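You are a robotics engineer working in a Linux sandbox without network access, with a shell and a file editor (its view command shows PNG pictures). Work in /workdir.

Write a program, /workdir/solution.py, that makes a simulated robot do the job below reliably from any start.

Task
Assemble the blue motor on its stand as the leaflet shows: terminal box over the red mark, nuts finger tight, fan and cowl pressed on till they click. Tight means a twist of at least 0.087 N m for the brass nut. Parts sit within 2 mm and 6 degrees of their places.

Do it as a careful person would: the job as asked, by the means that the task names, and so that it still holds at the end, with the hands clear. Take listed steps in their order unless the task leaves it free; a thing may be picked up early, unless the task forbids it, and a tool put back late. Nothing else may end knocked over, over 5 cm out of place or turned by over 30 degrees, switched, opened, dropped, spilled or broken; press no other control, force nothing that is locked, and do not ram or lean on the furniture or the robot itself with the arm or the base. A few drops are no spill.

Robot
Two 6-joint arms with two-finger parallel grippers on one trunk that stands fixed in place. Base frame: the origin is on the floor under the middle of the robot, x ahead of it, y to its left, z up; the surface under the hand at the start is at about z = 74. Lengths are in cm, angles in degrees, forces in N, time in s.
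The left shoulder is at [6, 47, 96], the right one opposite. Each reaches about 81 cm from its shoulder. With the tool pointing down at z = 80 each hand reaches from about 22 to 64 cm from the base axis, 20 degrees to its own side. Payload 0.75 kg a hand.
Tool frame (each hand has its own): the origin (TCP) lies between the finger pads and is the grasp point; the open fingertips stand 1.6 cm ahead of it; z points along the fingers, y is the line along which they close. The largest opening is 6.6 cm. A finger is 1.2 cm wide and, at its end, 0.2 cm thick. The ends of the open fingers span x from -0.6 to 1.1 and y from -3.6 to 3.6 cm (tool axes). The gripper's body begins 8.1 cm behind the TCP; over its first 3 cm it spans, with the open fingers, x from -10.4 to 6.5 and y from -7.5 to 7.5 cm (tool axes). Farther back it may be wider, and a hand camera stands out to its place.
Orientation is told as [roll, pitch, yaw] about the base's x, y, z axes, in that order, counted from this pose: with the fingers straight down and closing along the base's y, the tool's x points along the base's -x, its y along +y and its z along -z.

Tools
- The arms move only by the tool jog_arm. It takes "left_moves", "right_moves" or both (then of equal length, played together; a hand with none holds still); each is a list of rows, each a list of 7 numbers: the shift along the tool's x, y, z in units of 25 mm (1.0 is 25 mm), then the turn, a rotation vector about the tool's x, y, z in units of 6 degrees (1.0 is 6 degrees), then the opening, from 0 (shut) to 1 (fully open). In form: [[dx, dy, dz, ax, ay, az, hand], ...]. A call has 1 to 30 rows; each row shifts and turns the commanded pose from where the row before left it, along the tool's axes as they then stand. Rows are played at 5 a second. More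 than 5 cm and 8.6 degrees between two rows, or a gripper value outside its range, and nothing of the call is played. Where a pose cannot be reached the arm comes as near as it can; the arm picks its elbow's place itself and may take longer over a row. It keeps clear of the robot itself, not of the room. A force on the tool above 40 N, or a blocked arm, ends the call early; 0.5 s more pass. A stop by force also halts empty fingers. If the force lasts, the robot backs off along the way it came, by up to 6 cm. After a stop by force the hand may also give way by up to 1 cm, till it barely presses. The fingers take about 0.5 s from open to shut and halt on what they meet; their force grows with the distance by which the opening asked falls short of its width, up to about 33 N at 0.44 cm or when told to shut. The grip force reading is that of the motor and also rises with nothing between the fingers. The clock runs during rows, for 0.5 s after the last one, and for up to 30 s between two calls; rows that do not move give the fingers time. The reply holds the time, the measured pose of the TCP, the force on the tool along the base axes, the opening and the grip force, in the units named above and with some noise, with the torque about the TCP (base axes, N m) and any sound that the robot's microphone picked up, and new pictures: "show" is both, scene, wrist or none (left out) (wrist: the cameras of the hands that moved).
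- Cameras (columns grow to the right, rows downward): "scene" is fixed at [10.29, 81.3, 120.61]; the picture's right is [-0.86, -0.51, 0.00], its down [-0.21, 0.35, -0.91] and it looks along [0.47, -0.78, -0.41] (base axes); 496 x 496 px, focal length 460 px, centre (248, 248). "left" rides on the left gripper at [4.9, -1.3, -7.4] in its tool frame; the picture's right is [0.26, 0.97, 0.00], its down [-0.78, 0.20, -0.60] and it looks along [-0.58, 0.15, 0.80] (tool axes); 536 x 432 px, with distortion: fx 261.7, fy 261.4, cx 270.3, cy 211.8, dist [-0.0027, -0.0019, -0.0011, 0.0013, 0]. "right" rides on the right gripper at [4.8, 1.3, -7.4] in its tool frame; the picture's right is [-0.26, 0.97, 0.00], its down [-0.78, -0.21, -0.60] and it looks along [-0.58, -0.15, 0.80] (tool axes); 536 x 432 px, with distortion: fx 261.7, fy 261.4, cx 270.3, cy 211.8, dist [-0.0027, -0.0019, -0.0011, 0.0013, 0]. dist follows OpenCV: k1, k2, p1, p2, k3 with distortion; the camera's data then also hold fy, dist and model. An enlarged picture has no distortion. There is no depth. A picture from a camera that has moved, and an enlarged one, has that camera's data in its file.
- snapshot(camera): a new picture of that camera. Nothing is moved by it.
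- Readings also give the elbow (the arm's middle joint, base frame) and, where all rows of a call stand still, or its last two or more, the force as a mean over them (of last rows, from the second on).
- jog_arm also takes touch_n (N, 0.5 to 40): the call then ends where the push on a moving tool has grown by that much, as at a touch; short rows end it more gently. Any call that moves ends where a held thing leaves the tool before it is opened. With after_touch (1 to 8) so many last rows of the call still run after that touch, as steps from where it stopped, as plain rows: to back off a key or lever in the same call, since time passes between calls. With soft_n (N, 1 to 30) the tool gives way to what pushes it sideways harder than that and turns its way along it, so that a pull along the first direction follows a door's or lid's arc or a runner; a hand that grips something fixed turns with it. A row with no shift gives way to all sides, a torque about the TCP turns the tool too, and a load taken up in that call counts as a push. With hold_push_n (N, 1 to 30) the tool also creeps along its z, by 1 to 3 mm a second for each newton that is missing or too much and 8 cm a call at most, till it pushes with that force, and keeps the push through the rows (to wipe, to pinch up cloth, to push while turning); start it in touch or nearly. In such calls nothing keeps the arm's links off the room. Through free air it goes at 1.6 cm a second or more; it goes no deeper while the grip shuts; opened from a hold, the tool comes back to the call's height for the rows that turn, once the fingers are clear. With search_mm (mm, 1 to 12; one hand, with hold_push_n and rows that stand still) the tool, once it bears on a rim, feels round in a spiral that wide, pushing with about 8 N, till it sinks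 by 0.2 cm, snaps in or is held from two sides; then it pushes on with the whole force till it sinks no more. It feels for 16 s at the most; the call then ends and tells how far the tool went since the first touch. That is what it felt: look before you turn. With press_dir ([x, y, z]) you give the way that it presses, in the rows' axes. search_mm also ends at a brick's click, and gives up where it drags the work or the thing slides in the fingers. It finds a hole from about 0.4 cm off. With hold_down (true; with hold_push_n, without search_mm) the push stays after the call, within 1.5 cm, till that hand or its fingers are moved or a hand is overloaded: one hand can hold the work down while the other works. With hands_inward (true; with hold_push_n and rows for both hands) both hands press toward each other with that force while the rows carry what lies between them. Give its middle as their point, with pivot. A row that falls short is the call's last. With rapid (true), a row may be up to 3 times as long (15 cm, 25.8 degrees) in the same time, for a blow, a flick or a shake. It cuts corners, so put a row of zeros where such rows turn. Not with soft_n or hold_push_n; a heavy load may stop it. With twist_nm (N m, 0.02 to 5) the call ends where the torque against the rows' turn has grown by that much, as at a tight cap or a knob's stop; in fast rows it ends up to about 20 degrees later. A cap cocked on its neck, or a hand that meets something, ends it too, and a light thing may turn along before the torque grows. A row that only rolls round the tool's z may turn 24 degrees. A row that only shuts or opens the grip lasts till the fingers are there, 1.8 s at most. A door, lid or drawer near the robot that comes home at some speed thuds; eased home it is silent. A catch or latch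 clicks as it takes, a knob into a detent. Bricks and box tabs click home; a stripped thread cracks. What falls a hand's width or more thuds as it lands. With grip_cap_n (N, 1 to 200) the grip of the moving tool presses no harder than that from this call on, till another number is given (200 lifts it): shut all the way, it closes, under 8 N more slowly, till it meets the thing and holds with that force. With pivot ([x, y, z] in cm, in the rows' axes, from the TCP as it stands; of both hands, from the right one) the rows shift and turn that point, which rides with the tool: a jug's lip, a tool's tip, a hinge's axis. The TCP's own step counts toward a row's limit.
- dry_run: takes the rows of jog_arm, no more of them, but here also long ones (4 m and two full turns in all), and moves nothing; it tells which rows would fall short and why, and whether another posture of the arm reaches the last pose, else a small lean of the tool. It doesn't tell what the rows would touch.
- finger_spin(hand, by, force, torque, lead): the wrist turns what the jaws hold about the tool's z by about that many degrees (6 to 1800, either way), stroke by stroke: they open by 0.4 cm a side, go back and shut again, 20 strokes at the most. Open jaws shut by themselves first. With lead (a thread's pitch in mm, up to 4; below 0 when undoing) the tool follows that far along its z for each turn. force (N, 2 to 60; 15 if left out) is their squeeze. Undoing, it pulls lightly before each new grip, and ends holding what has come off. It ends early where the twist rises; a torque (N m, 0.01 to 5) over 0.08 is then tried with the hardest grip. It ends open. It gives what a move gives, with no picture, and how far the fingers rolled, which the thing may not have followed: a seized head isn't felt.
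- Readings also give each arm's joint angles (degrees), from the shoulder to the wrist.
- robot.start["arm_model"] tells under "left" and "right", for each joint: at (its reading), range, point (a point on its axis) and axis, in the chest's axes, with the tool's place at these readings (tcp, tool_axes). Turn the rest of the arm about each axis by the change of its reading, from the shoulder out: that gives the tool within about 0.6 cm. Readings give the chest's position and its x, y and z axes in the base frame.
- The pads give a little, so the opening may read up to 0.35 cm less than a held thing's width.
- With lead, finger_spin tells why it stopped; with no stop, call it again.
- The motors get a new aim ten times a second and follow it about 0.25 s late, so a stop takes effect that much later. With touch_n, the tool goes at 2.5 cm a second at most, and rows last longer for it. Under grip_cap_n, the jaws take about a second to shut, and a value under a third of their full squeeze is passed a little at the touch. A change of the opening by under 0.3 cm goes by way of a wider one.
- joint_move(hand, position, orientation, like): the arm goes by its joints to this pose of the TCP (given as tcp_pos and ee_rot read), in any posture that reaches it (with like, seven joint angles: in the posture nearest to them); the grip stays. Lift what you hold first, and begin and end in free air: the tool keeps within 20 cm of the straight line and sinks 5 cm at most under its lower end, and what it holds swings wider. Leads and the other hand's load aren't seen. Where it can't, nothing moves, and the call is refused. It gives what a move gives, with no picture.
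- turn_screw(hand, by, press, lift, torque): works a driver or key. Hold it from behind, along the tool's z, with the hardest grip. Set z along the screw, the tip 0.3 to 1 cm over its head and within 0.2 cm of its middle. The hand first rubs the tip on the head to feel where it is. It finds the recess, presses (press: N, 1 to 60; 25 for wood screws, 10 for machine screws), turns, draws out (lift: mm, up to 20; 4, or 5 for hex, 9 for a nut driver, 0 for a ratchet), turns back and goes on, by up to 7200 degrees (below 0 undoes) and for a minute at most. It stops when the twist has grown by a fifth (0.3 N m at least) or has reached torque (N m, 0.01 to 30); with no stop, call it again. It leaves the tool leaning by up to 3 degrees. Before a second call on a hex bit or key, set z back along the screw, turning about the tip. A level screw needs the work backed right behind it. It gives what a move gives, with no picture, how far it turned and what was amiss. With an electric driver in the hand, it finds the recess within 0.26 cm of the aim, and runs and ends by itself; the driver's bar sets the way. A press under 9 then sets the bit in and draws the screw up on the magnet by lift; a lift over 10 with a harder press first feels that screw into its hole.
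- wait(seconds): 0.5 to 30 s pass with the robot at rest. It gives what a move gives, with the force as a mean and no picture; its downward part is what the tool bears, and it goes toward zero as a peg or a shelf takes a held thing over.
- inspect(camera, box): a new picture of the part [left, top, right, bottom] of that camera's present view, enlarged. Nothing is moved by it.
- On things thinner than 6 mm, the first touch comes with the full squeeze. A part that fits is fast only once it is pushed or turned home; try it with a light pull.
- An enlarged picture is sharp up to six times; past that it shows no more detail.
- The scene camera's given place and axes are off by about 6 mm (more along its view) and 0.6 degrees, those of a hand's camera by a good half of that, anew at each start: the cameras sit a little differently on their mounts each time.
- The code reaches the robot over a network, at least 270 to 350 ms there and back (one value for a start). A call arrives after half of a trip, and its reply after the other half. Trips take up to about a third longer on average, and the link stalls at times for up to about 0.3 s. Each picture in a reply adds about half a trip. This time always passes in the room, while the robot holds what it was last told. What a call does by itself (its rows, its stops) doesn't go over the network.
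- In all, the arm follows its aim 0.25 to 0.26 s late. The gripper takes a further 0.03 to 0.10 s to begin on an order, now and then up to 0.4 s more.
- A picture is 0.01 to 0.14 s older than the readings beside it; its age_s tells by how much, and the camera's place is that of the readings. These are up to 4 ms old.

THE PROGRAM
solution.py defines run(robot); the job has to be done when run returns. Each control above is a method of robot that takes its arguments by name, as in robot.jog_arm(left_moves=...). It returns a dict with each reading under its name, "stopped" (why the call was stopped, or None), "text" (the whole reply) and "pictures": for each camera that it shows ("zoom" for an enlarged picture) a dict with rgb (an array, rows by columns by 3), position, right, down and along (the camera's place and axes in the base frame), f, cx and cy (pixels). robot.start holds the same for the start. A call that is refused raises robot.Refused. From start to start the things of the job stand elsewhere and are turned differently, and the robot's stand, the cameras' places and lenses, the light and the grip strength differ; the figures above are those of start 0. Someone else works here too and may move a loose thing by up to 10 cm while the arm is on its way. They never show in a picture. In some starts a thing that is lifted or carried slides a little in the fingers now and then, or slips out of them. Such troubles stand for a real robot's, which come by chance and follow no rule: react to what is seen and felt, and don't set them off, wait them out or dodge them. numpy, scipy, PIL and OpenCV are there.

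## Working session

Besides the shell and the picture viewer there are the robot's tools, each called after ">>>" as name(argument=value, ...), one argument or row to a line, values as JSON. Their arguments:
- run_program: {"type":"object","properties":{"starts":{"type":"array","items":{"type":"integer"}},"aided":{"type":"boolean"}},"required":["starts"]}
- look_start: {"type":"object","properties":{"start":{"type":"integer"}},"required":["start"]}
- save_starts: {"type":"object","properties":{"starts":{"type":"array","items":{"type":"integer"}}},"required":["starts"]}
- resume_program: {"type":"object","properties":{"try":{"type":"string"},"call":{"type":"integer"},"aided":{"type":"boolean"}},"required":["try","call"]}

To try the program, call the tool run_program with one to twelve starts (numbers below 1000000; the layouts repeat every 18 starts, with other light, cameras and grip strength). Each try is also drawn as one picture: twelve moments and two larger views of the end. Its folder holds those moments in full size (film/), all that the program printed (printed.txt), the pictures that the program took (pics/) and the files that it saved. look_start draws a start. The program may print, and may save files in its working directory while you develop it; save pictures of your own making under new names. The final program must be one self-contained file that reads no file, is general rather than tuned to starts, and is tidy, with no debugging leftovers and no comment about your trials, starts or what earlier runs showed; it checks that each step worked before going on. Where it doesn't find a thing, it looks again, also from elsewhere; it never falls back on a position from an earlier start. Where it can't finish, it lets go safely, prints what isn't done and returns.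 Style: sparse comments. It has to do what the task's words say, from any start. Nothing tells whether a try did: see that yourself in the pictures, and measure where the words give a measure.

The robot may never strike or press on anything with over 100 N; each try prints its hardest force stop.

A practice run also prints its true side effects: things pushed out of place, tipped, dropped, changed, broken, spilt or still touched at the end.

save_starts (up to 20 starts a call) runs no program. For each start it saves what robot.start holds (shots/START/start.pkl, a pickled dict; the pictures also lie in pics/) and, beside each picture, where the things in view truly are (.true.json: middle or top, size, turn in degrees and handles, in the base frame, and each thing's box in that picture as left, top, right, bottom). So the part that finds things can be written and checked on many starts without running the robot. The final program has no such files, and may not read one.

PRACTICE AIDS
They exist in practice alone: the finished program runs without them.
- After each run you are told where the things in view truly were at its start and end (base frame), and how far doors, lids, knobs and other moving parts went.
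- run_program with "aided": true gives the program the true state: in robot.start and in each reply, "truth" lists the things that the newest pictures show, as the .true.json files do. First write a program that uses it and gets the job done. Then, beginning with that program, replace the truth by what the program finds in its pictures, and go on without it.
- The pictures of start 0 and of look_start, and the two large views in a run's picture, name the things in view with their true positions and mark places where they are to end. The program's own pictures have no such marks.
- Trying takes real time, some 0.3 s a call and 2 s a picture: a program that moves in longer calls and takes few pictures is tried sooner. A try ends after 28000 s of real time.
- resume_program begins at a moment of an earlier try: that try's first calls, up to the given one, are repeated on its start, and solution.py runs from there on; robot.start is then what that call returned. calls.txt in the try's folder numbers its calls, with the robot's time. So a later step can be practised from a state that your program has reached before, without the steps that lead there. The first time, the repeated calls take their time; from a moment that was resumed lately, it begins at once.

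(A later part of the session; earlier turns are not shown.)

```bash
cd /workdir && cat src/d_arm.py src/e_world.py src/f_move.py
```

```text
# ---------------------------------------------------------------- the arms

POINT_DOWN = np.diag([-1.0, 1.0, -1.0])
ELBOW = np.array([5.955, 0, 30.0])
FOREARM, WRIST, WIDEST = 30.0, 19.975, 6.6
TIP, END = np.array([0.3, 0, 1.4]), np.array([0.25, 0, 1.58])
DRAG = 2.5  # the upward force that the joints' friction shows while the tool sinks freely
JOINT_LOW = np.array([-120, -80, 10, -110, 12, -166])
JOINT_HIGH = np.array([120, 66.5, 165, 110, 122, 166])


class Trouble(Exception):
    """A step did not work out."""


def attitude(yaw, lean):
    """Fingers down, their tips swung forward by lean about the line along which they close."""
    return rot_z(yaw) @ rot_y(-lean) @ POINT_DOWN


def weight_of(load):
    return load.kind.weight if load else 0.0


def longest_stretch(weight):
    """How far the wrist may be from the shoulder; a straighter arm would stop on its own friction."""
    return 59.3 - 1.2 * weight


class Hand:
    """Kinematics, readings and motion of one arm. Poses are true ones unless they are called read or aim."""

    def __init__(self, robot, name, errors):
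        self.robot, self.name, self.errors = robot, name, errors
        self.side = 1 if name == 'right' else -1
        self.shoulder = np.array([6, -47 * self.side, 96.0])
        self.take(robot.start)
        self.mount = inv(self.forward(self.q)) @ View(robot.start['pictures'][name]).read
        self.aim, self.drift = self.forward(self.q), math.inf
        self.opening, self.way = 1.0, np.zeros(6)
        self.load = self.grip = None
        self.strength, self.clicks = 120.0, 0

    def forward(self, q):
        upper = rot_z(self.side * q[0]) @ rot_y(q[1])
        fore = upper @ rot_y(q[2])
        R = fore @ rot_z(self.side * q[3]) @ rot_y(q[4]) @ rot_z(self.side * q[5])
        return frame(self.shoulder + upper @ ELBOW + fore[:, 2] * FOREARM + R[:, 2] * WRIST, R)

    def wrist(self, T):
        return T[..., :3, 3] - WRIST * T[..., :3, 2] - self.shoulder

    def stretch(self, T):
        return np.linalg.norm(self.wrist(T), axis=-1)

    def inverse(self, T):
        """The joint angles for a pose, or for a stack of poses."""
        w, full = self.wrist(T), self.stretch(T)
        a, crook = norm(ELBOW), math.atan2(ELBOW[0], ELBOW[2])
        d = np.clip(full, 1, a + FOREARM - 0.01)
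        bend = np.arccos((d * d - a * a - FOREARM ** 2) / (2 * a * FOREARM)) + crook
        lift = np.arccos(w[..., 2] / full) - np.arccos((d * d + a * a - FOREARM ** 2) / (2 * a * d)) - crook
        yaw = np.arctan2(w[..., 1], w[..., 0])
        cy, sy, cp, sp = (f(angle)[..., None] for angle in (yaw, lift + bend) for f in (np.cos, np.sin))
        out, y, up = cy * T[..., 0, :] + sy * T[..., 1, :], cy * T[..., 1, :] - sy * T[..., 0, :], T[..., 2, :]
        x, z = cp * out - sp * up, sp * out + cp * up
        return np.degrees(np.stack([self.side * yaw, lift, bend, self.side * np.arctan2(y[..., 2], x[..., 2]),
                                    np.arccos(np.clip(z[..., 2], -1, 1)), self.side * np.arctan2(z[..., 1], -z[..., 0])], -1))

    def reaches(self, T, stretch=59.6):
        q = self.inverse(T)
        return (self.stretch(T) < stretch) & (T[..., 0, 3] > 21) & ((q > JOINT_LOW) & (q < JOINT_HIGH)).all(-1)

    def leaned_to_reach(self, T, stretch=59.9):
        """T, with the tool leaned about its tip as far as reaching it needs."""
        axis = unit(np.cross(T[:3, 3] - self.shoulder, UP))
        for lean in sorted(range(-70, 70), key=abs):
            leaned = nudged(T, np.r_[0, 0, 0, axis * lean])
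            if self.reaches(leaned, stretch):
                return leaned
        raise Trouble(f'the {self.name} arm does not reach there')

    def jacobian(self, q):
        T = self.forward(q)
        return np.array([gap_to(T, self.forward(q + d)) for d in np.eye(6) * 0.01]).T * 100

    def joints_at(self, read, q):
        """Sharpens the coarsely told joint angles with the finely told pose."""
        weights = np.array([150, 150, 150, 30, 30, 30])[:, None]
        J = self.jacobian(q) * weights
        return q + np.linalg.solve(J.T @ J + np.eye(6) * 100, J.T @ (gap_to(self.forward(q), read) * weights[:, 0]))

    def take(self, reply):
        key = self.name + '_'
        R = Rotation.from_euler('xyz', reply[key + 'ee_rot'], degrees=True).as_matrix() @ POINT_DOWN
        self.q = self.joints_at(frame(reply[key + 'tcp_pos'], R), np.delete(reply[key + 'joint angles'], 2))
        self.gap = reply[key + 'finger_gap']
        self.force = np.array(reply.get(key + 'mean force', reply[key + 'force']))
        self.torque = np.array(reply[key + 'wrist_torque'])

    def play_of(self, q, errors=None):
        """True less read joint angles: fixed offsets, sag under the arm's weight, and what was last seen on top."""
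        e = self.errors if errors is None else errors
        upper, fore, tool = np.sin(np.radians([q[1] + 11, q[1] + q[2], q[1] + q[2] + q[4]]))
        return e[:6] + e[15:21] + [0, e[12] * (upper + 0.7 * fore - 1.3), e[13] * (fore - 1), 0, e[14] * tool, 0]

    def tool(self, q=None, errors=None):
        q = self.q if q is None else q
        return self.forward(q + self.play_of(q, errors))

    def eye(self, errors=None):
        """The camera in the tool's frame."""
        return nudged(self.mount, (self.errors if errors is None else errors)[6:12])

    def joints_for(self, T):
        q = self.inverse(T)
        return q - self.play_of(q)

    def send(self, aims, **options):
        """Plays the aims as rows and tells why the arm stopped early, if it did."""
        rows, ends, at = [], [], self.aim
        for aim in aims:
            move, start = gap_to(at, aim), at
            n = max(1, math.ceil(norm(move[:3]) / 4.5), math.ceil(norm(move[3:]) / (25.4 if options.get('rapid') else 8.4)))
            for i in range(1, n + 1):
                end = nudged(start, move * i / n)
                step = inv(at) @ end
                rows.append([*map(float, step[:3, 3] / 2.5), *map(float, rotvec(step) / 6), float(self.opening)])
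                ends.append(end)
                at = end
        for first in range(0, len(rows), 30):
            batch = rows[first:first + 30]
            reply = self.robot.jog_arm(**{self.name + '_moves': batch}, **options)
            self.take(reply)
            self.clicks += len(re.findall('heard:.*snap', reply['text'])) - len(re.findall('heard:.*pop', reply['text']))
            self.drift += 1
            self.aim = ends[first + len(batch) - 1]
            why = reply['stopped'] or next((key for key in reply if 'out of reach' in key), None)
            if why:
                self.aim, self.drift = self.forward(self.q), math.inf
            if self.load and (self.gap < 0.15 or 'left the tool' in str(why)):
                self.take(self.robot.wait(seconds=1))
                raise Trouble(f'the {self.load.kind.name} has slipped')
            if why:
                return why
        return None

    def resync(self):
        """Makes the commanded pose a known one again; only for free air."""
        angles = Rotation.from_matrix(self.aim[:3, :3] @ POINT_DOWN).as_euler('xyz', degrees=True)
        try:
            self.take(self.robot.joint_move(hand=self.name, position=self.aim[:3, 3].tolist(),
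                                            orientation=angles.tolist(), like=np.insert(self.q, 2, 0).tolist()))
            self.drift = 0
        except self.robot.Refused:
            pass

    def lead(self, q, way):
        """How far the aims have to run ahead of joints that turn this way, against sag and friction."""
        weight = weight_of(self.load)
        sag = np.array([0, 0.75 + 0.01 * q[1] + 1.6 * weight, 0.45 + 0.15 * weight, 0, 0.15, 0])
        return way * np.array([0.09, 0.5 + 0.01 * q[1] + 0.4 * weight, 0.45, 0.15, 0.2, 0.2]) - sag

    def lifts(self, T, load, reserve=0.0):
        """Whether the shoulder can raise the arm and the load at T; its strength is a moment in kg cm."""
        wrist, tool, centre = (np.linalg.norm((T @ frame(point))[..., :2, 3] - self.shoulder[:2], axis=-1)
                               for point in (-WRIST * UP, 0 * UP, carry(load.local, UP * load.kind.height / 2)))
        elbow = norm(ELBOW) * np.sin(np.radians(self.inverse(T)[..., 1] + 11))
        return 0.8 * elbow + 1.01 * wrist + 0.36 * tool + load.kind.weight * centre < self.strength - reserve

    def spared(self, poses, load):
        """The poses, moved outward wherever the shoulder is too loaded to rise, so that the elbow lifts alone."""
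        result = poses[:1]
        for T in poses[1:]:
            lift = self.inverse(result[-1])[1]
            if weight_of(load) > 0.5 and self.inverse(T)[1] < lift and not self.lifts(result[-1], load):
                elbow, wrist = rot_y(lift) @ ELBOW, self.wrist(T)
                reach = elbow[0] + math.sqrt(max(FOREARM ** 2 - (wrist[2] - elbow[2]) ** 2, 0))
                T = shifted(T, unit(wrist * [1, 1, 0]) * (reach - norm(wrist[:2])))
            result.append(T)
        return result

    def follow(self, poses, **options):
        aims, last = [], self.q
        for wanted, T in zip(poses, self.spared([self.tool(), *poses], self.load)[1:]):
            q = self.joints_for(T)
            self.way = np.where(np.abs(q - last) > 0.05, np.sign(q - last), self.way)
            self.way[1] *= T is wanted
            aims.append(self.forward(q + self.lead(q, self.way)))
            last = q
        return self.send(aims + aims[-1:], **options)

    def line_to(self, T, step=0.5, **options):
        start = self.tool()
        way = gap_to(start, T)
        n = int(max(norm(way[:3]) / step, norm(way[3:]) / 3)) + 1
        return self.follow([nudged(start, way * i / n) for i in range(1, n + 1)], **options)

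    def slide(self, shift, step=0.2, turn=np.zeros(3), about=TIP, **options):
        """Shifts the aim, sideways first. Small turns are carried out in lumps, so most slides have none."""
        parts = np.linspace(0, 1, max(2, math.ceil(norm(shift) / step)) + 1)[1:]
        start, back = self.aim @ frame(about), frame(-about)
        return self.send([nudged(start, np.r_[shift, turn] * np.minimum(np.array([2, 2, 1, 2, 2, 2]) * u, 1)) @ back
                          for u in (*parts, 1)], **options)

    def lower(self, point, goal, askew=math.inf):
        """Brings a point of the tool down to where it is at the goal, in ever shorter legs, steering on the readings."""
        free = self.force[2]
        for _ in range(9):
            off = gap_to(self.tool() @ frame(point), goal @ frame(point))
            log('   off', rot_z(-heading(goal[:3, 3] - self.shoulder)) @ off[:3], off[3:], self.force[2])
            if self.force[2] > free + 9 or off[2] > -0.12:
                break
            far = off[2] < -0.45
            if self.slide(off[:3] * [0.85, 0.85, 0.55 if far else 1], turn=off[3:] * (far and norm(off[3:]) > askew),
                          about=point):
                break
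        return carry(goal, point) - carry(self.tool(), point)

    def home_in(self, point, goal, within, askew=math.inf):
        """Lowers the tool to the goal, and does it over again from a little higher if it ends beside it."""
        for _ in range(2):
            off = self.lower(point, goal, askew)
            if norm(off[:2]) < within:
                return off
            self.line_to(shifted(self.tool(), UP * 1.0))
        return self.lower(point, goal, askew)

    def sink(self, point, goal, push, steer=False):
        """Lets a point of the tool down to the goal's height, or till it presses with that force or a click is heard."""
        clicks, push = self.clicks, push + DRAG - 2 * weight_of(self.load)
        for _ in range(25):
            off, missing = goal - carry(self.tool(), point), push - self.force[2]
            log('   sink', off, self.force)
            if off[2] > -0.08 or missing < 0 or self.clicks > clicks:
                break
            leg = np.clip(min(-off[2], missing / 8), 0.2, 0.3 if steer else 1.0)
            if self.slide(np.r_[0.6 * steer * off[:2], -leg], 0.3):
                break

    def stir(self, radius):
        """Circles out to the radius and back, so that a part that rests on a rim slips in."""
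        turns = np.linspace(0, 1, 25)[1:]
        self.send([shifted(self.aim, rot_z(1440 * u)[:, 0] * radius * math.sin(math.pi * u) ** 0.5) for u in (*turns, 1)])

    def rise(self, height):
        self.line_to(self.leaned_to_reach(shifted(self.tool(), UP * height), 60.2))

    def set_gap(self, gap):
        self.opening = float(np.clip(gap / WIDEST, 0, 1))
        self.send([self.aim])


# ---------------------------------------------------------------- what is where

# Unknowns of an arm: joint offsets, camera mount, sag, and play that differs from pose to pose.
PLAY_DOUBT = np.array([0.04, 0.05, 0.07, 0.1, 0.1, 0.1])
ARM_DOUBT = np.r_[1, 0.7, 0.7, 3, 1.5, 3, [0.35] * 3, [0.35] * 3, 0.25, 0.25, 0.4, PLAY_DOUBT]
SLOT = {'left': slice(0, 21), 'right': slice(21, 42), 'scene': slice(42, 48), 'stand': slice(48, 54)}


class World:
    """Estimates the errors of arms and cameras together with the poses of the things that they see."""

    def __init__(self, robot):
        self.robot = robot
        self.x = np.zeros(54)
        self.cov = np.diag(np.r_[ARM_DOUBT, ARM_DOUBT, [0.7] * 3, [0.6] * 3, 3, 3, 0.03, 0.01, 0.01, 4] ** 2)
        self.hands = {name: Hand(robot, name, self.x[SLOT[name]]) for name in ('left', 'right')}
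        self.stand_guess = np.eye(4)
        self.stand = Thing(STAND, 'stand', np.eye(4))
        self.things, self.trays, self.bench = [], [], None
        self.lost_at, self.doubtful, self.done = {}, [], 0
        self.lenses = {name: View(picture).lens() for name, picture in robot.start['pictures'].items()}

    def anchor(self, name, x=None, joints=None):
        x = self.x if x is None else x
        if name == 'bench':
            return np.eye(4)
        if name == 'stand':
            return nudged(self.stand_guess, x[SLOT[name]])
        return self.hands[name].tool(joints and joints[name], x[SLOT[name]])

    def pose(self, thing):
        return self.anchor(thing.anchor) @ thing.local

    def camera(self, view, x=None):
        x = self.x if x is None else x
        if view.name == 'scene':
            return nudged(view.read, x[SLOT['scene']])
        return self.anchor(view.name, x, view.joints) @ self.hands[view.name].eye(x[SLOT[view.name]])

    def motor(self):
        return [self.stand] + [t for t in self.things if t.anchor == 'stand']

    def fingers(self, hand):
        return [Thing(None, hand.name, frame([0, side * hand.gap / 2, 0]), spread(0.01, 0.01, 0.1, 0.1), shape)
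                for side, shape in FINGERTIPS.items()]

    def forget_play(self, hand, scale=1.0):
        at = np.arange(54)[SLOT[hand.name]][15:]
        self.x[at] = self.cov[at] = self.cov[:, at] = 0
        self.cov[at, at] = (PLAY_DOUBT * scale) ** 2

    def view(self, name, picture):
        view = View(picture)
        view.name, view.joints = name, {n: hand.q for n, hand in self.hands.items()}
        if name in self.hands:
            hand = self.hands[name]
            hand.q = view.joints[name] = hand.joints_at(view.read @ inv(hand.mount), hand.q)
            for side in (-1, 1):
                corners = np.array([[(x, side * (y + hand.gap / 2), z) for x in (x0, x1) for y in (y0, y1)]
                                    for z, x0, x1, y0, y1 in FINGER])
                uv = view.pixels(carry(inv(hand.eye()), corners))
                for a, b in zip(uv, uv[1:]):
                    cv2.fillConvexPoly(view.free, cv2.convexHull(np.r_[a, b].astype(np.int32)), 0)
            view.free = cv2.erode(view.free, np.ones((2 * int(1.5 + view.f / 250) + 1,) * 2, np.uint8))
        view.pose = self.camera(view)
        return view

    def look(self, name, point=None, radius=None):
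        """A new picture, enlarged round a point if one is given."""
        if point is None:
            return self.view(name, self.robot.snapshot(camera=name)['pictures'][name])
        f, centre, size, pose = self.lenses[name]
        if name in self.hands:
            pose = self.hands[name].tool() @ self.hands[name].eye()
        local = carry(inv(pose), point)
        scale = f / max(local[2], 1)
        half = size * np.clip(radius * scale / size[1], 1 / 12, 0.49)
        middle = np.clip(centre + local[:2] * scale, half, size - half)
        box = [int(round(v)) for v in (*(middle - half), *(middle + half))]
        return self.view(name, self.robot.inspect(camera=name, box=box)['pictures']['zoom'])

    def fit(self, view, things, learn=True, search=0.0, start=None):
        """Draws the things' edges onto those of the picture and leaves on each how well it then matches.

        The first thing is sought up to `search` cm away. Returns a function that makes the outcome the new belief.
        """
        loose = [t for t in things if t.doubt is not None]
        slots = {t: slice(54 + 6 * i, 60 + 6 * i) for i, t in enumerate(loose)}
        cov = block_diag(self.cov if learn else np.eye(54) * 1e-10, *[t.doubt + np.eye(6) * 1e-10 for t in loose])
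        prior = np.linalg.inv(cov)
        d = np.zeros(len(cov))
        if start is not None:
            d[:54] = start

        def anchors(x):
            into = inv(self.camera(view, x))
            return {name: into @ self.anchor(name, x, view.joints) for name in {t.anchor for t in things}}

        def poses():
            at = anchors(self.x + d[:54])
            return [at[t.anchor] @ (nudged(t.local, d[slots[t]]) if t in slots else t.local) for t in things]

        base = anchors(self.x)
        drift = {name: np.zeros((6, len(d))) for name in base}
        for name in ({view.name} | set(base)) & set(SLOT) if learn else ():
            for i in range(54)[SLOT[name]]:
                for key, moved in anchors(self.x + 0.01 * np.eye(54)[i]).items():
                    drift[key][:, i] = gap_to(np.eye(4), moved @ inv(base[key])) * 100
        levers = []
        for t, M in zip(things, poses()):
            lever = drift[t.anchor].copy()
            if t in slots:
                R = base[t.anchor][:3, :3]
                lever[:, slots[t]] = np.block([[R, np.radians(np.cross(M[:3, 3], R.T)).T], [0 * R, R]])
            levers.append(lever)

        def outlines():
            placed = list(zip(things, poses()))
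            return [view.edges_of(t.shape, M, [(o.shape, N) for o, N in placed if o is not t and o.kind])
                    for t, M in placed]

        seen = outlines()
        if search and len(seen[0][0]) > 10:
            M, rows = poses()[0], seen[0][0]
            middle = carry(M, rows[:, :3].mean(0))
            grid = np.array([(x, y, 0) for x in range(-15, 16) for y in range(-15, 16)]) * search / 15
            score = view.likeness(rows, M, grid, max(1.5, search / 15 * view.f / middle[2]))
            shift = grid[np.argmax(score * (1 - 0.1 * (grid ** 2).sum(1) / search ** 2))]
            across = np.c_[np.eye(2), -middle[:2] / middle[2]]
            J = np.c_[across, np.radians(np.cross(middle, across))] @ levers[0]
            d += cov @ J.T @ np.linalg.solve(J @ cov @ J.T + 1e-6 * np.eye(2), shift[:2])
        for turn, width in enumerate((5, 5, 4, 3, 3, 2, 2, 1.5, 1.2, 1.2)):
            if turn == 5 or (search and turn == 0):
                seen = outlines()
            H, b = prior.copy(), -prior @ d
            for t, M, lever, (rows, share) in zip(things, poses(), levers, seen):
                t.match, t.seen = 0.0, share
                if len(rows) < 8:
                    continue
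                local = carry(M, rows[:, :3])
                normals = view.normals(local, rows[:, 3:6] @ M[:3, :3].T)
                scale = view.f / local[:, 2]
                sigma = np.hypot(width, 0.008 * width * scale)
                offsets, strength = view.edges_across(view.pixels(local), normals, int(2.3 * sigma.mean()) + 1)
                pull = strength * np.exp(-0.5 * (offsets / sigma[:, None]) ** 2)
                total = pull.sum(1) + 1e-9
                weight = rows[:, 9] * total / (total + 0.25) / (3 * sigma ** 2)
                g = np.c_[normals, -(normals * local[:, :2]).sum(1) / local[:, 2]] * scale[:, None]
                J = np.c_[g, np.radians(np.cross(local, g))]
                H += lever.T @ (J.T @ (J * weight[:, None])) @ lever
                b += lever.T @ (J.T @ (weight * (pull * offsets).sum(1) / total))
                t.match = float(np.average(np.minimum(2 * pull.max(1), 1), weights=rows[:, 9]))
            d += np.linalg.solve(H, b)
        for t, M in zip(things, poses()):
            t.tint = float(view.tint(t.shape, M)[0])

        def accept():
            after = np.linalg.inv(H)
            if learn:
                self.x += d[:54]
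                self.cov = (after[:54, :54] + after[:54, :54].T) / 2
                view.pose = self.camera(view)
            for thing, slot in slots.items():
                thing.local, thing.doubt = nudged(thing.local, d[slot]), after[slot, slot]
        return accept

    def detect(self, view, kind, centre, radius, count=1, fallen=False, least=0.6):
        """Things of this kind that lie near centre, the best matching first."""
        turns = np.arange(0, kind.period, 25 / kind.radius ** 0.7 if kind is not NUT else 15) if kind.period else [0]
        if fallen and kind.lying:
            lying = frame(-rot_y(90)[:, 2] * kind.height / 2, rot_y(90))
            rests = [frame(UP * (z + kind.lying), rot_z(a)) @ lying for z in kind.levels
                     for a in np.arange(0, 360, 16 / kind.span ** 0.5)]
        else:
            rests = [frame(UP * z, rot_z(a)) for z in kind.levels[:None if fallen else 1] for a in turns]
        step = float(np.clip(0.16 * kind.span ** 0.6, 0.15, 0.4))
        found = []
        for T in view.candidates(kind.shape, rests, np.asarray(centre), radius, step, 2 * count + 3):
            thing = Thing(kind, 'bench', T, spread(0.5, 0.12, 0.3, 8))
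            self.fit(view, [thing], learn=False)()
            if thing.match > least and thing.tint > 0.5 and thing.seen > 0.5:
                found.append(thing)
        best = []
        for thing in sorted(found, key=lambda t: -t.match):
            if all(norm(self.middle(thing) - self.middle(other)) > 1.3 * kind.radius for other in best):
                best.append(thing)
        return best[:count]

    def middle(self, thing):
        return carry(self.pose(thing), UP * thing.kind.height / 2)


# ---------------------------------------------------------------- getting about

OVERHEAD = BENCH + 16.5


def distance_to_cylinders(points, cylinders):
    x, y, radius, z0, z1 = cylinders.T
    out = np.hypot(points[:, 0:1] - x, points[:, 1:2] - y) - radius
    over = np.maximum(points[:, 2:3] - z1, z0 - points[:, 2:3])
    return np.where((out > 0) & (over > 0), np.hypot(out, over), np.maximum(out, over))


def lowest(T, load):
    points = [FINGER_POINTS[:8] + [0, 3.3, 0], FINGER_POINTS[:8] - [0, 3.5, 0], BODY_CORNERS]
    if load:
        points.append(carry(load.local, load.kind.cloud))
    return carry(T, np.concatenate(points))[:, 2].min()


def climb(hand, T, level, load):
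    """Poses from T straight up, till all of the hand and its load is above the level."""
    poses, lift, weight = [T], 0, weight_of(load)
    stretch = max(min(hand.stretch(T) + 0.3, 60.3), longest_stretch(weight) + 0.6 - weight / 2)
    while lowest(poses[-1], load) < level:
        lift += min(1 + lift / 2, 3 - 2 * weight, level + 0.2 - lowest(poses[-1], load))
        poses.append(hand.leaned_to_reach(shifted(T, UP * lift), stretch))
    return poses


def route(hand, start, goal, load):
    """The way up, and the way across and down again; a short way is taken at the height of its ends."""
    way = gap_to(start, goal)
    level = max(lowest(start, load), lowest(goal, load)) - 0.3 if norm(way[:2]) < 2.5 and norm(way[3:]) < 8 else OVERHEAD
    for extra in (0, 2, 4, 6):
        up, down = climb(hand, start, level + extra, load), climb(hand, goal, level + extra, load)
        a, b = hand.inverse(hand.spared(up, load)[-1]), hand.inverse(down[-1])
        steps = int(np.abs((b - a) / [3, 4, 5, 7, 7, 7]).max() * (1 + 1.5 * weight_of(load))) + 2
        across = [hand.forward(q) for q in np.linspace(a, b, steps)[1:-1]]
        if all(lowest(T, load) > level - 0.7 for T in across):
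            break
    return up[1:], across + down[::-1]


class Mover(World):
    """Moves the hands between places without meeting anything."""

    def travel(self, hand, goal):
        for _ in range(2):
            up, onward = route(hand, hand.tool(), goal, hand.load)
            why = None
            if hand.drift > 20 and not weight_of(hand.load) and lowest(onward[0], hand.load) > OVERHEAD - 1:
                why, up = hand.follow(up), []
                hand.resync()
            why = why or hand.follow(up + onward)
            self.forget_play(hand)
            if not why and norm(gap_to(hand.tool(), goal)[:3]) < 2:
                return
        raise Trouble(f'the {hand.name} arm does not get there')

    def park(self, hand):
        spot = frame(hand.shoulder + [27, 6 * hand.side, 5], attitude(13 * hand.side, 0))
        if norm(hand.tool()[:3, 3] - spot[:3, 3]) > 3:
            self.travel(hand, spot)

    def use(self, hand):
        for other in self.hands.values():
            if other is not hand:
                self.park(other)
        return hand

    def nearest_hand(self, point):
        return min(self.hands.values(), key=lambda hand: norm(hand.shoulder[:2] - point[:2]))

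    def face(self, hand, point, distance=24.0, lean=0.0, turn=0.0, roll=0.0):
        """Goes to where the hand's camera looks at a point from above everything else."""
        eye, yaw, hand.opening = hand.eye(), heading(point - hand.shoulder), 1.0
        for more in range(0, 60, 4):
            R = rot_z(yaw) @ rot_y(-more) @ attitude(turn, lean) @ rot([roll, 0, 0])
            T = frame(point - R @ carry(eye, [0, -0.25 * distance, 0.97 * distance]), R)
            T = shifted(T, [max(0, 24 - T[0, 3]), 0, max(0, OVERHEAD + 0.3 - lowest(T, hand.load))])
            if hand.reaches(T):
                return self.travel(self.use(hand), T)
        raise Trouble(f'the {hand.name} arm cannot look there')
```

```bash
cd /workdir && cat src/g_survey.py src/h_plan.py
```

```text
# ---------------------------------------------------------------- finding things

class Finder(Mover):
    """Calibrates the arms on the stand and finds the parts."""

    def see_fingers(self, hand):
        view = self.look(hand.name, carry(hand.tool(), [0.3, 0, 0.8]), 4.5)
        view.free[:] = 1
        fingers = self.fingers(hand)
        accept = self.fit(view, fingers, search=0.9)
        if min(finger.match for finger in fingers) > 0.45:
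            accept()

    def stand_sightings(self):
        """Likely poses of the stand, from one picture after another."""
        middle = np.array([48.0, 3.0, DECK])
        for thing in self.detect(self.look('scene', middle, 22), STAND, middle, 24, 2, least=0.4):
            yield thing.local
        for y in (10, -10, 28, -28):
            spot = middle * [1, 0, 1] + [0, y, 0]
            hand = self.nearest_hand(spot)
            self.face(hand, spot, 30)
            for thing in self.detect(self.look(hand.name), STAND, spot, 20, 2, least=0.35):
                yield thing.local

    def see_stand(self, hand, first):
        view = self.look(hand.name, carry(self.pose(self.stand), UP * 2), 11 if first else 9)
        best = (0.42, None)
        for twist, roll in ((0, 0), (4, 0), (-4, 0), (0, 4), (0, -4), (3, 3), (3, -3), (-3, 3), (-3, -3))[:9 if first else 1]:
            start = np.zeros(len(self.x))
            start[SLOT[hand.name]][[3, 5]] = twist, roll
            accept = self.fit(view, self.motor(), search=3.5 if first else 0.8, start=start)
            if self.stand.match > best[0]:
                best = (self.stand.match, accept)
        log('stand', hand.name, best[0], self.stand.match)
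        if best[1]:
            best[1]()
        return best[1] is not None

    def calibrate(self, hand):
        good = 0
        for lean, turn, roll in ((5, 0, 0), (5, 25, 0), (15, 50, 15), (32, 0, 0), (15, -50, -15), (-10, -20, 10)):
            self.face(hand, carry(self.pose(self.stand), UP * 2), 24, lean, turn, roll)
            good += self.see_stand(hand, first=not good) or (good and self.see_stand(hand, first=True))
        log('errors', hand.name, hand.errors[:15], 'stand', self.pose(self.stand)[:3, 3], heading(self.pose(self.stand)[:, 0]))
        return good >= 4

    def find_stand(self):
        for hand in self.hands.values():
            self.see_fingers(hand)
        x, cov = self.x.copy(), self.cov.copy()
        for pose in self.stand_sightings():
            self.stand_guess = frame([*pose[:2, 3], DECK], rot_z(heading(pose[:, 0])))
            if all(self.calibrate(hand) for hand in self.hands.values()):
                return
            self.x[:], self.cov = x, cov.copy()
        raise Trouble('the stand was not found')

    def lacking(self, kind):
        return NEEDED[kind] - sum(thing.kind is kind for thing in self.things)

    def is_new(self, view, thing):
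        """Whether what was seen is something else than a piece of a known thing."""
        middle, eye = self.middle(thing), view.pose[:3, 3]
        ray = middle + np.outer(np.arange(-3, 15, 0.3), unit(eye - middle))
        for other in [self.stand] + self.things:
            depth = distance_to_cylinders(carry(inv(self.pose(other)), ray), other.kind.bulk).min(1)
            if depth[10] < -0.3 or (thing.kind.span < 1 and other is not self.stand and depth.min() < 0.2):
                return False
            if other.kind is thing.kind and norm(self.middle(other) - middle) < 1.3 * thing.kind.radius:
                return False
        return True

    def find_box(self, view, stator):
        """Turns the stator's model by quarters till its box and cup lie on the two black sides; True if it did."""
        T, drum, light = self.pose(stator), Shape(1).turned([(4.2, 0), (4.2, 6.6), (0, 6.6)]), np.full(4, np.nan)
        for side in range(4):
            spots = (ring(0.5, 3.4, 12) + [5.3, 0, 0]) @ rot_z(90 * side).T
            uv = view.project(carry(T, spots[~drum.hides(spots, carry(inv(T), view.pose[:3, 3]))]))
            uv = uv[view.shows(uv)].astype(int)
            if len(uv) > 2:
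                light[side] = np.log(np.median(view.rgb[uv[:, 1], uv[:, 0]].max(1)) + 6.0)
        light = np.nan_to_num(light - (np.nanmax(light, initial=0) + np.nanmin(light, initial=9)) / 2)
        both = light + np.roll(light, -1)
        log('box', light)
        if both[0] < both.min() + 0.3:
            return False
        stator.local = stator.local @ frame(R=rot_z(90 * np.argmin(both)))
        return True

    def gather(self, view, kinds, centre, radius, fallen=False):
        for kind in kinds:
            if self.lacking(kind):
                least = 0.6 if kind.span > 3 else 0.74 if kind is WASHER else 0.7
                for thing in self.detect(view, kind, centre, radius, NEEDED[kind] + 2 * (kind.span < 1), fallen, least):
                    if self.lacking(kind) and self.is_new(view, thing):
                        self.things.append(thing)
                        if kind is STATOR:
                            self.find_box(view, thing)

    def bench_edge(self):
        """How near to the robot the bench reaches: to the first long line that runs in front of the stand."""
        stand = self.pose(self.stand)
        spot = carry(stand, [15, 5, BENCH - DECK])
        hand = self.nearest_hand(spot)
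        self.face(hand, spot, 28, -8, 25 * -hand.side)
        view, ahead = self.look(hand.name), np.arange(12, stand[0, 3] - 18.5, 0.1)
        M = inv(view.pose) @ stand @ frame([20, 0, BENCH - DECK])
        score = view.likeness(Shape(0.25).line((0, -10, 0), (0, 20, 0)).creases, M, np.outer(ahead - 20, M[:3, 0]), 1.5)
        log('edge', score.max(), ahead[np.argmax(score > max(0.2, 0.6 * score.max()))])
        return stand[0, 3] - ahead[np.argmax(score > max(0.2, 0.6 * score.max()))]

    def survey(self):
        stand = self.pose(self.stand)[:3, 3] - 3 * UP
        large = [kind for kind in NEEDED if kind.span > 1]
        for x, y in ((-10, -20), (6, -20), (-3, -36), (8, 0), (-14, 0), (8, 18), (-10, 24), (9, 32)):
            if any(map(self.lacking, large)):
                spot = stand + [x, y, 0]
                hand = self.hands['right' if y < 0 else 'left']
                self.face(hand, spot, 28)
                self.gather(self.look(hand.name), large, spot, 20)
        rings = [self.middle(thing) for thing in self.things if thing.kind in (BEARING, SPACER)]
        for turn in (0, 30, -30):
            if rings and (self.lacking(NUT) or self.lacking(WASHER)):
                hand = self.nearest_hand(rings[0])
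                self.face(hand, np.mean(rings, 0), 24, 5, turn)
                for spot in rings:
                    self.gather(self.look(hand.name, spot, 8), (BEARING, SPACER, NUT, WASHER), spot, 8)
        self.trays = [(*self.middle(t)[:2], 3.2, BENCH, TRAY_TOP) for t in self.things
                      if t.kind.span < 2 and t.local[2, 3] > BENCH + 0.5]
        covered = np.concatenate([carry(self.pose(t), t.kind.cloud)[:, :2] for t in self.things + [self.stand]])
        self.bench = np.minimum(covered.min(0), [self.bench_edge() + 0.5, 0]), covered.max(0)
        log('lacking', [(k.name, self.lacking(k)) for k in NEEDED if self.lacking(k)])

    def lose(self, thing):
        self.lost_at[thing.kind] = np.r_[self.middle(thing)[:2], BENCH]
        self.things.remove(thing)

    def confirm(self, hand, thing, search):
        """Looks whether a thing still lies where it did, and sharpens its pose."""
        view = self.look(hand.name, self.middle(thing), 1.15 * thing.kind.span + search + 0.6)
        thing.doubt = spread(search / 2, min(0.08, 0.025 * thing.kind.span), 0.3, 6)
        accept = self.fit(view, [thing], learn=False, search=search)
        if thing.match < 0.4 + search / 10 or thing.tint < 0.4:
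            keep(self, view, [thing], 'NOT SEEN %.2f %.2f' % (thing.match, thing.tint))
            self.lose(thing)
            raise Trouble(f'the {thing.kind.name} is no longer where it was')
        accept()
        if thing.kind is STATOR and self.find_box(view, thing):
            raise Trouble('the stator has been turned')

    def seek(self, kind, spot, turn=0):
        """Looks for missing parts of a kind round a spot, standing or lying."""
        hand = self.nearest_hand(spot)
        with suppress(Trouble):
            self.face(hand, spot, 26, 0, turn * hand.side)
            if kind.span > 1:
                self.gather(self.look(hand.name), [kind], spot, 20, True)
            for x, y in ((0, 0), (-8, -8), (-8, 8), (8, -8), (8, 8)) * (kind.span < 2):
                if self.lacking(kind):
                    self.gather(self.look(hand.name, spot + [x, y, 0], 8), [kind], spot + [x, y, 0], 8, True)

    def loose(self, kind):
        """A part of this kind that is still to be put on. A missing one is sought outward from where it was lost."""
        (low, high), near = self.bench, self.lost_at.get(kind, self.pose(self.stand)[:3, 3])
        grid = [np.array([x, y, BENCH]) for x in np.arange(low[0] + 6, high[0] + 6, 14)
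                for y in np.arange(low[1], high[1] + 10, 16)]
        looks = [(near, 0), (near, 50), *[(spot, 0) for spot in sorted(grid, key=lambda spot: norm(spot - near))]]
        while not (known := [t for t in self.things if t.kind is kind and t.anchor == 'bench']):
            if not looks:
                raise Trouble(f'the {kind.name} was not found')
            self.seek(kind, *looks.pop(0))
        return max(known, key=lambda t: t.match)


# ---------------------------------------------------------------- choosing a grasp

ALL_ROUND = range(0, 360, 15)
LEANS = (0, 4, 8, 12, 16, 20, 25, 30, 35, 40, 45)


class Grip:
    """A place to pinch a part: its middle, its width, and how low the fingertips may go."""

    def __init__(self, point, width, floor, depth=0.25, yaws=ALL_ROUND, leans=LEANS, tilt=(0, 0, 0), ahead=0.0,
                 slack=0.9, cost=0.0):
        self.point, self.width, self.gap, self.cost = np.array(point, float), width, width + slack, cost
        grasps = []
        for lean, yaw in ((lean, yaw) for lean in leans for yaw in yaws):
            R = rot(tilt) @ attitude(yaw, lean)
            pad = np.array([0.3 + (0.3 * (depth < 0.5) + ahead) * math.sin(math.radians(lean)), 0, 1.58 - depth])
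            T = frame(self.point - R @ pad, R)
            short = floor - carry(T, FINGER_POINTS[:6])[:, 2].min()
            grasps.append(shifted(T, UP * (short if ahead else max(0, short))))
        self.grasps = np.array(grasps)


def stator_grip(side, outer, floor, roll, leans, cost=0.0):
    """One finger goes into the bore, the other outside; the hand rolls outward so that the stator cannot tip."""
    floor -= 0.0087 * roll * (outer - 2.1)
    return Grip(rot_z(side) @ [outer / 2 + 0.95, 0, floor + 0.25], outer - 1.95, floor, 0.25, (side + 90, side - 90), leans,
                rot_z(side) @ [0, roll, 0], 0.9, 1.2, cost)


GRIPS = {SPACER: [Grip((0, 0, 0.25), 2.5, 0.05, 0.15)],
         BEARING: [Grip((0, 0, 0.62), 2.6, 0.37, 0.22)],
         ROTOR: [Grip((0, 0, 11.05), 1.0, 10.1, 0.9, slack=1.6),
                 Grip((0, 0, 9.25), 1.4, 8.65, 0.5, leans=range(30, 70, 5), slack=2, cost=0.5),
                 Grip((0, 0, 7.3), 4.0, 6.0, 0.6, leans=range(50, 70, 5), slack=1.4, cost=3)],
         STATOR: [stator_grip(0, 6.1, 4.2, 8, (18, 24, 30, 36)), stator_grip(0, 6.1, 4.2, 8, (42,), 1.0)],
         SHIELD: [Grip((0, 0, 1.5), 3.6, 1.0, 0.45)],
         WASHER: [Grip((0, 0, 0.1), 1.36, -0.45), Grip((0, 0, 0.1), 1.36, 0, 0.1, leans=LEANS[:8], ahead=0.6, cost=2)],
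         NUT: [Grip((0, 0, 0.7), 1.2, 0.25, 0.4, range(30, 360, 60)),
               Grip((0, 0, 0.6), 1.39, 0.1, 0.25, range(0, 360, 60), range(40, 65, 5), cost=3)],
         FAN: [Grip((0, 0, 1.7), 1.8, 1.3, 0.35)],
         COWL: [Grip((0, 0, 3.65), 3.0, 3.25, 0.35)],
         CAPACITOR: [Grip((0, 0, 4.7), 2.5, 4.1, 0.5), Grip((0, 0, 4.3), 2.5, 3.5, 0.5, leans=range(45, 70, 5), cost=1)]}
SLIDING_GRIPS = [*GRIPS[STATOR], stator_grip(0, 6.1, 3.7, 3, (0,)), stator_grip(90, 4.6, 2.8, 2, (0,), 0.7),
                 *[stator_grip(side, 4.1, 4.1, 5, (0, 24, 42), 1.5) for side in (165, 195, 255, 285)]]


def upright_cylinders(kind, T):
    """Cylinders that cover a part at T."""
    rows = []
    for x, y, radius, z0, z1 in kind.bulk:
        if abs(T[2, 2]) > 0.95:
            a, b = carry(T, [(x, y, z0), (x, y, z1)])
            rows.append((*(a + b)[:2] / 2, radius, min(a[2], b[2]), max(a[2], b[2])))
        else:
            for c in carry(T, [(x, y, z) for z in np.linspace(z0, z1, int((z1 - z0) / radius) + 3)[1:-1]]):
                rows.append((*c[:2], radius, c[2] - radius, c[2] + radius))
    return np.array(rows)


def finger_points(gap):
    one = FINGER_POINTS + [0, gap / 2, 0]
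    return np.r_[one, one * [1, -1, 1]]


def distance_to_body(T, points):
    """How near the gripper's body at T, or at each of a stack of poses, comes to the points."""
    local = ((points - T[..., None, :3, 3]) @ T[..., :3, :3])[..., None, :]
    out = np.maximum(np.maximum(BODY[:, 0] - local, local - BODY[:, 1]), 0)
    return np.linalg.norm(out, axis=-1).min((-1, -2), initial=9)


class Room:
    """What stands near a spot."""

    def __init__(self, world, spot, without):
        things = [t for t in [world.stand] + world.things if t is not without and t.anchor not in world.hands]
        solids = np.concatenate([upright_cylinders(t.kind, world.pose(t)) for t in things] +
                                [np.array(world.trays + [(0, 0, 500, 0, BENCH)]) - [0, 0, 0, 0, 0.3]])
        cloud = np.concatenate([carry(world.pose(t), t.kind.cloud) for t in things])
        self.solids = solids[np.hypot(*(solids[:, :2] - spot[:2]).T) - solids[:, 2] < 15]
        self.cloud = cloud[(np.hypot(*(cloud[:, :2] - spot[:2]).T) < 22) & (cloud[:, 2] > BENCH + 2)]

    def round(self, points):
        return distance_to_cylinders(points, self.solids).min()

    def tightness(self, T, gap):
        """A cost for the hand's being close to things at T; infinite if it meets one."""
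        body = min(distance_to_body(T, self.cloud), carry(T, BODY_CORNERS)[:, 2].min() - TRAY_TOP)
        fingers = self.round(carry(T, finger_points(gap))) if body > 0.4 else 0
        return 4 * max(0, 0.6 - fingers) + max(0, 1.5 - body) if fingers > 0.05 else math.inf


def strain(hand, T, rise, weight):
    """A cost for the arm's posture as it comes straight down to T; infinite if it cannot."""
    top, longest, q = shifted(T, UP * rise), longest_stretch(weight), np.abs(hand.inverse(T))
    cost = (np.degrees(np.arccos(np.minimum(-T[..., 2, 2], 1))) / 12 + (q[..., 3] + q[..., 5]) / 70 +
            np.maximum(30 - q[..., 4], 0) / 10 + np.maximum(hand.stretch(top) + 1.8 - longest, 0) / 4)
    return np.where((T[..., 2, 2] < -0.45) & hand.reaches(top, longest) & hand.reaches(T, longest), cost, math.inf)


class Seat:
    """Where a part is to go. It first meets its guides `entry` higher and is let go `drop` higher."""

    def __init__(self, kind, z, entry, drop=0.0, at=(0, 0), anchor='stand', turn=0):
        self.kind, self.point, self.entry, self.drop, self.anchor = kind, np.array([*at, z], float), entry, drop, anchor
        self.turns = range(turn, turn + 360, kind.period if kind in (STATOR, SHIELD) else 15)

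    def let_go(self, grasp):
        """The drop, or more where the fingertips would land on the rim of the bearing's pocket."""
        return max(self.drop, RIM - self.point[2] - carry(grasp, FINGER_POINTS[:6])[:, 2].min())


Plan = namedtuple('Plan', 'cost hand grip grasp seat', defaults=[math.inf] + [None] * 4)


class Planner(Finder):
    """Chooses hands, grasps and places on the bench at which a part changes hands."""

    def seat_pose(self, seat, turn=None, height=0.0):
        return self.anchor(seat.anchor) @ frame(seat.point + UP * height, rot_z(seat.turns[0] if turn is None else turn))

    def best_turn(self, hand, seat, grasp, gap, room):
        """The cost of setting a part into its seat when it is held like this, and its turn there."""
        poses = np.array([self.seat_pose(seat, turn, seat.let_go(grasp) + 0.3) for turn in seat.turns]) @ grasp
        costs = strain(hand, poses, seat.entry - seat.drop + 1.5, seat.kind.weight)
        best = (math.inf, seat.turns[np.argmin(hand.stretch(poses) + np.abs(hand.inverse(poses)[:, 5]) / 60)])
        for i in np.argsort(costs):
            if costs[i] < best[0]:
                sight = carry(poses[i], np.linspace(TIP, hand.eye()[:3, 3], 12)[2:])
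                cost = costs[i] + room.tightness(poses[i], gap) + 2 * (room.round(sight) < 0.3)
                best = (cost, seat.turns[i]) if cost < best[0] else best
        return best

    def grasps(self, kind, pose):
        """The ways to reach a part that lies at pose, the easiest first."""
        found = [Plan(grip.cost + cost, hand, grip, grasp) for hand in self.hands.values() for grip in GRIPS[kind]
                 for grasp, cost in zip(grip.grasps, strain(hand, pose @ grip.grasps, 2.5, kind.weight)) if cost < math.inf]
        return sorted(found, key=lambda plan: plan.cost)

    def direct(self, thing, pose, seat, limit=math.inf, grasps=None):
        """The best way to take a thing from pose to a seat in one go."""
        here, there = Room(self, pose[:3, 3], thing), Room(self, self.seat_pose(seat)[:3, 3], thing)
        best, known = Plan(), {}
        for cost, hand, grip, grasp, _ in self.grasps(thing.kind, pose) if grasps is None else grasps:
            limit = min(limit, best.cost)
            if cost >= limit:
                break
            key = (hand, grip, *grasp[2].round(2), round(heading(grasp[:, 1])) % seat.turns.step)
            if key not in known:
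                known[key] = self.best_turn(hand, seat, grasp, grip.width + 0.4, there)[0]
            cost += known[key]
            if cost < limit:
                cost += here.tightness(pose @ grasp, grip.gap)
                if cost < limit:
                    best = Plan(cost, hand, grip, grasp, seat)
        return best

    def stops(self, thing, avoid=()):
        """Roomy places on the bench that both arms reach, the best first; for each, its seats and their costs."""
        (low, high), kind = self.bench, thing.kind
        grid = np.array([(x, y, BENCH + 0.5) for x in np.arange(low[0] + min(kind.radius, 4) + 1.5, high[0], 1.5)
                         for y in np.arange(max(low[1], -24), min(high[1], 24), 1.5)])
        solids = np.r_[self.solids([self.stand] + [t for t in self.things if t is not thing]),
                       np.reshape([*self.trays, *avoid], (-1, 5))]
        room = distance_to_cylinders(grid, solids).min(1) - kind.bulk[:2, 2].max()
        far = np.max([np.hypot(*(grid[:, :2] - hand.shoulder[:2]).T) for hand in self.hands.values()], axis=0)
        spots = []
        for i in np.argsort(np.maximum(far - 56, 0) / 4 + np.maximum(5 - room, 0) / 2 + np.maximum(30 - grid[:, 0], 0) / 10):
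            if room[i] > 1 and far[i] < 76 and all(norm(grid[i] - spot) > 2.5 for spot in spots):
                spots.append(grid[i])
                seats = [Seat(kind, min(kind.levels), 0.3, 0, grid[i, :2], 'bench', turn)
                         for turn in range(0, kind.period if kind in (STATOR, SHIELD) else 1, 15)]
                clear = [distance_to_cylinders(carry(self.seat_pose(seat), kind.cloud), solids).min() for seat in seats]
                yield [(seat, max(0, 2 - gap)) for seat, gap in zip(seats, clear) if gap > 0.7]

    def plan(self, thing, seat):
        """The next leg of a thing's way to its seat: there, or to a place where it can be gripped anew."""
        pose, kind = self.pose(thing), thing.kind
        grasps = self.grasps(kind, pose)
        best = self.direct(thing, pose, seat, grasps=grasps)
        for n, stops in enumerate(self.stops(thing)):
            if best.cost < kind.relay + 1 or (n > 7 and best.hand):
                break
            for stop, extra in stops:
                first = self.direct(thing, pose, stop, best.cost - kind.relay - extra, grasps)
                if first.hand:
                    cost = kind.relay + extra + first.cost
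                    cost += self.direct(thing, self.seat_pose(stop), seat, best.cost - cost).cost
                    if cost < best.cost:
                        best = first._replace(cost=cost)
        if not best.hand:
            raise Trouble(f'the {kind.name} cannot be reached')
        return best

    def aside(self, thing, path):
        """How a thing is taken out of the stator's path."""
        for stops in self.stops(thing, np.concatenate([upright_cylinders(STATOR, T) for T in path]) + [0, 0, 2.2, -2, 0]):
            plans = [self.direct(thing, self.pose(thing), stop) for stop, _ in stops]
            if any(plan.hand for plan in plans):
                return min(plans, key=lambda plan: plan.cost)
        raise Trouble(f'there is no room for the {thing.kind.name}')

    def nearest_stop(self, hand):
        """A place at which the load can be set down as it is held."""
        for stop, _ in (pair for stops in self.stops(hand.load) for pair in stops):
            if self.best_turn(hand, stop, inv(hand.load.local), hand.gap, Room(self, stop.point, hand.load))[0] < math.inf:
                return stop
        raise Trouble(f'there is no room for the {hand.load.kind.name}')

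    def solids(self, things):
        return np.concatenate([upright_cylinders(t.kind, self.pose(t)) for t in things] + [np.zeros((0, 5))])

    def can_haul(self, hand, thing, grasp, pose, goal):
        """Whether a heavy thing gets from pose to goal, clear of all else, with what the shoulder can lift."""
        load = Thing(thing.kind, hand.name, inv(grasp))
        try:
            up, onward = route(hand, pose @ grasp, goal @ grasp, load)
        except Trouble:
            return False
        poses = np.array(hand.spared([pose @ grasp] + up + onward, load))
        solids = self.solids([self.stand] + [t for t in self.things if t is not thing and t.kind.span > 2])
        clear = [distance_to_cylinders(carry(T @ load.local, thing.kind.cloud), solids).min() for T in poses[:len(up)]]
        lifts = hand.inverse(poses)[:, 1]
        return (min(clear) > min(1.5, clear[0] - 0.1) and hand.reaches(poses, longest_stretch(thing.kind.weight) + 0.6).all()
                and norm(poses[-1] - onward[-1]) < 0.01 and (hand.lifts(poses[-1], load) or lifts.min() < lifts[-1] - 1.5))

    def sliding_plan(self, thing, seat):
        """How the stator is slid along the bench to where one arm can lift it onto its seat.

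        Returns the legs as (plan, poses) and the light things that lie in its way.
        """
        start, (low, _), stand = self.pose(thing), self.bench, self.pose(self.stand)[:3, 3]
        first = np.minimum(np.ceil((low + [5.5, 7] - start[:2, 3]) / 2), 0).astype(int)
        last = np.maximum((stand[:2] + [5, 14] - start[:2, 3]) // 2, 0).astype(int)
        size = (*(last - first + 1), 24)
        cells = np.array([nudged(start, np.r_[2 * (first + (i, j)), 0, 0, 0, 15 * k]) for i, j, k in np.ndindex(size)])
        cells, home, reserve = cells.reshape(*size, 4, 4), (*map(int, -first), 0), np.ones(size)
        reserve[home] = 0

        def clearance(solids):
            return np.min([(np.linalg.norm((cells @ [x, y, 0, 1])[..., None, :2] - solids[:, :2], axis=-1) -
                            solids[:, 2] - radius).min(-1) for x, y, radius, _, _ in thing.kind.bulk], axis=0)

        light = {t: clearance(self.solids([t])) for t in self.things if t.kind in (SHIELD, COWL, CAPACITOR, FAN)}
        fixed = clearance(np.r_[self.solids([self.stand] + [t for t in self.things if t is not thing and t not in light]),
                                np.reshape(self.trays, (-1, 5))])
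        toll = np.where(fixed < min(1, fixed[home]), math.inf, 0.1 + 0.1 * np.maximum(2.5 - fixed, 0))
        for clear in light.values():
            toll += 0.5 * (clear < min(1.2, clear[home])) + 0.05 * np.clip(2.5 - clear, 0, 2)
        tall = np.concatenate([carry(self.pose(t), t.kind.cloud) for t in self.motor()])
        tall = tall[tall[:, 2] > DECK + 3][::5]

        holds, there = [], Room(self, stand, thing)
        for hand, grip in ((hand, grip) for hand in self.hands.values() for grip in SLIDING_GRIPS):
            for grasp in grip.grasps:
                tools = cells @ grasp
                cost = strain(hand, tools, 3, 0.3) + toll
                near = (cost < math.inf) & (np.linalg.norm(tools[..., :2, 3] - stand[:2], axis=-1) < 21)
                cost[near] += np.where(distance_to_body(tools[near], tall) < 1.5, math.inf, 0)
                lift, goal = np.full(size, math.inf), None
                if grip in GRIPS[STATOR]:
                    seating, turn = self.best_turn(hand, seat, grasp, grip.width + 0.2, there)
                    goal = self.seat_pose(seat, turn, seat.entry + 2.3)
                    easy = hand.lifts(tools, Thing(STATOR, hand.name, inv(grasp)), 2 * reserve)
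                    high = hand.inverse(tools)[..., 1] < hand.inverse(goal @ grasp)[1] - 2 - 1.5 * reserve
                    lift = np.where(easy | high, cost + grip.cost + seating + 0.7 * ~easy + np.maximum(4 - fixed, 0) / 4,
                                    math.inf)
                holds.append((Plan(grip.cost, hand, grip, grasp, seat), cost, lift, goal))

        moves = [(i, j, 0, math.hypot(i, j)) for i in (-1, 0, 1) for j in (-1, 0, 1) if i or j] + [(0, 0, 1, 1), (0, 0, -1, 1)]
        queue, came = [(0.0, ('rest', 0, home), None)], {}
        while queue:
            spent, state, before = heapq.heappop(queue)
            if state in came:
                continue
            came[state] = before
            mode, n, cell = state
            if mode == 'lift':
                plan, _, _, goal = holds[n]
                if self.can_haul(plan.hand, thing, plan.grasp, cells[cell], goal):
                    break
                continue
            if mode == 'rest':
                ways = [(extra, (kind, m, cell)) for m, (plan, cost, lift, _) in enumerate(holds)
                        for extra, kind in ((2 + plan.cost + cost[cell] / 2, 'slide'), (lift[cell], 'lift'))]
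            else:
                ways = [(0, ('rest', 0, cell))]
                for i, j, k, length in moves:
                    to = (cell[0] + i, cell[1] + j, (cell[2] + k) % 24)
                    if 0 <= to[0] < size[0] and 0 <= to[1] < size[1]:
                        ways.append((length * (toll[to] + 0.01 * holds[n][1][to]), ('slide', n, to)))
            for extra, after in ways:
                if extra < math.inf and after not in came:
                    heapq.heappush(queue, (spent + float(extra), after, state))
        else:
            raise Trouble('the stator cannot be brought within reach')
        legs, passed = [], []
        while state:
            mode, n, cell = state
            if mode != 'rest':
                passed.insert(0, cell)
            elif passed:
                legs, passed = [(plan, passed)] + legs, []
            plan, state = holds[n][0], came[state]
        in_way = [t for t, clear in light.items()
                  if any(clear[cell] < min(1.2, clear[home]) for _, passed in legs for cell in passed)]
        return [(plan, [cells[cell] for cell in passed]) for plan, passed in legs], in_way
```

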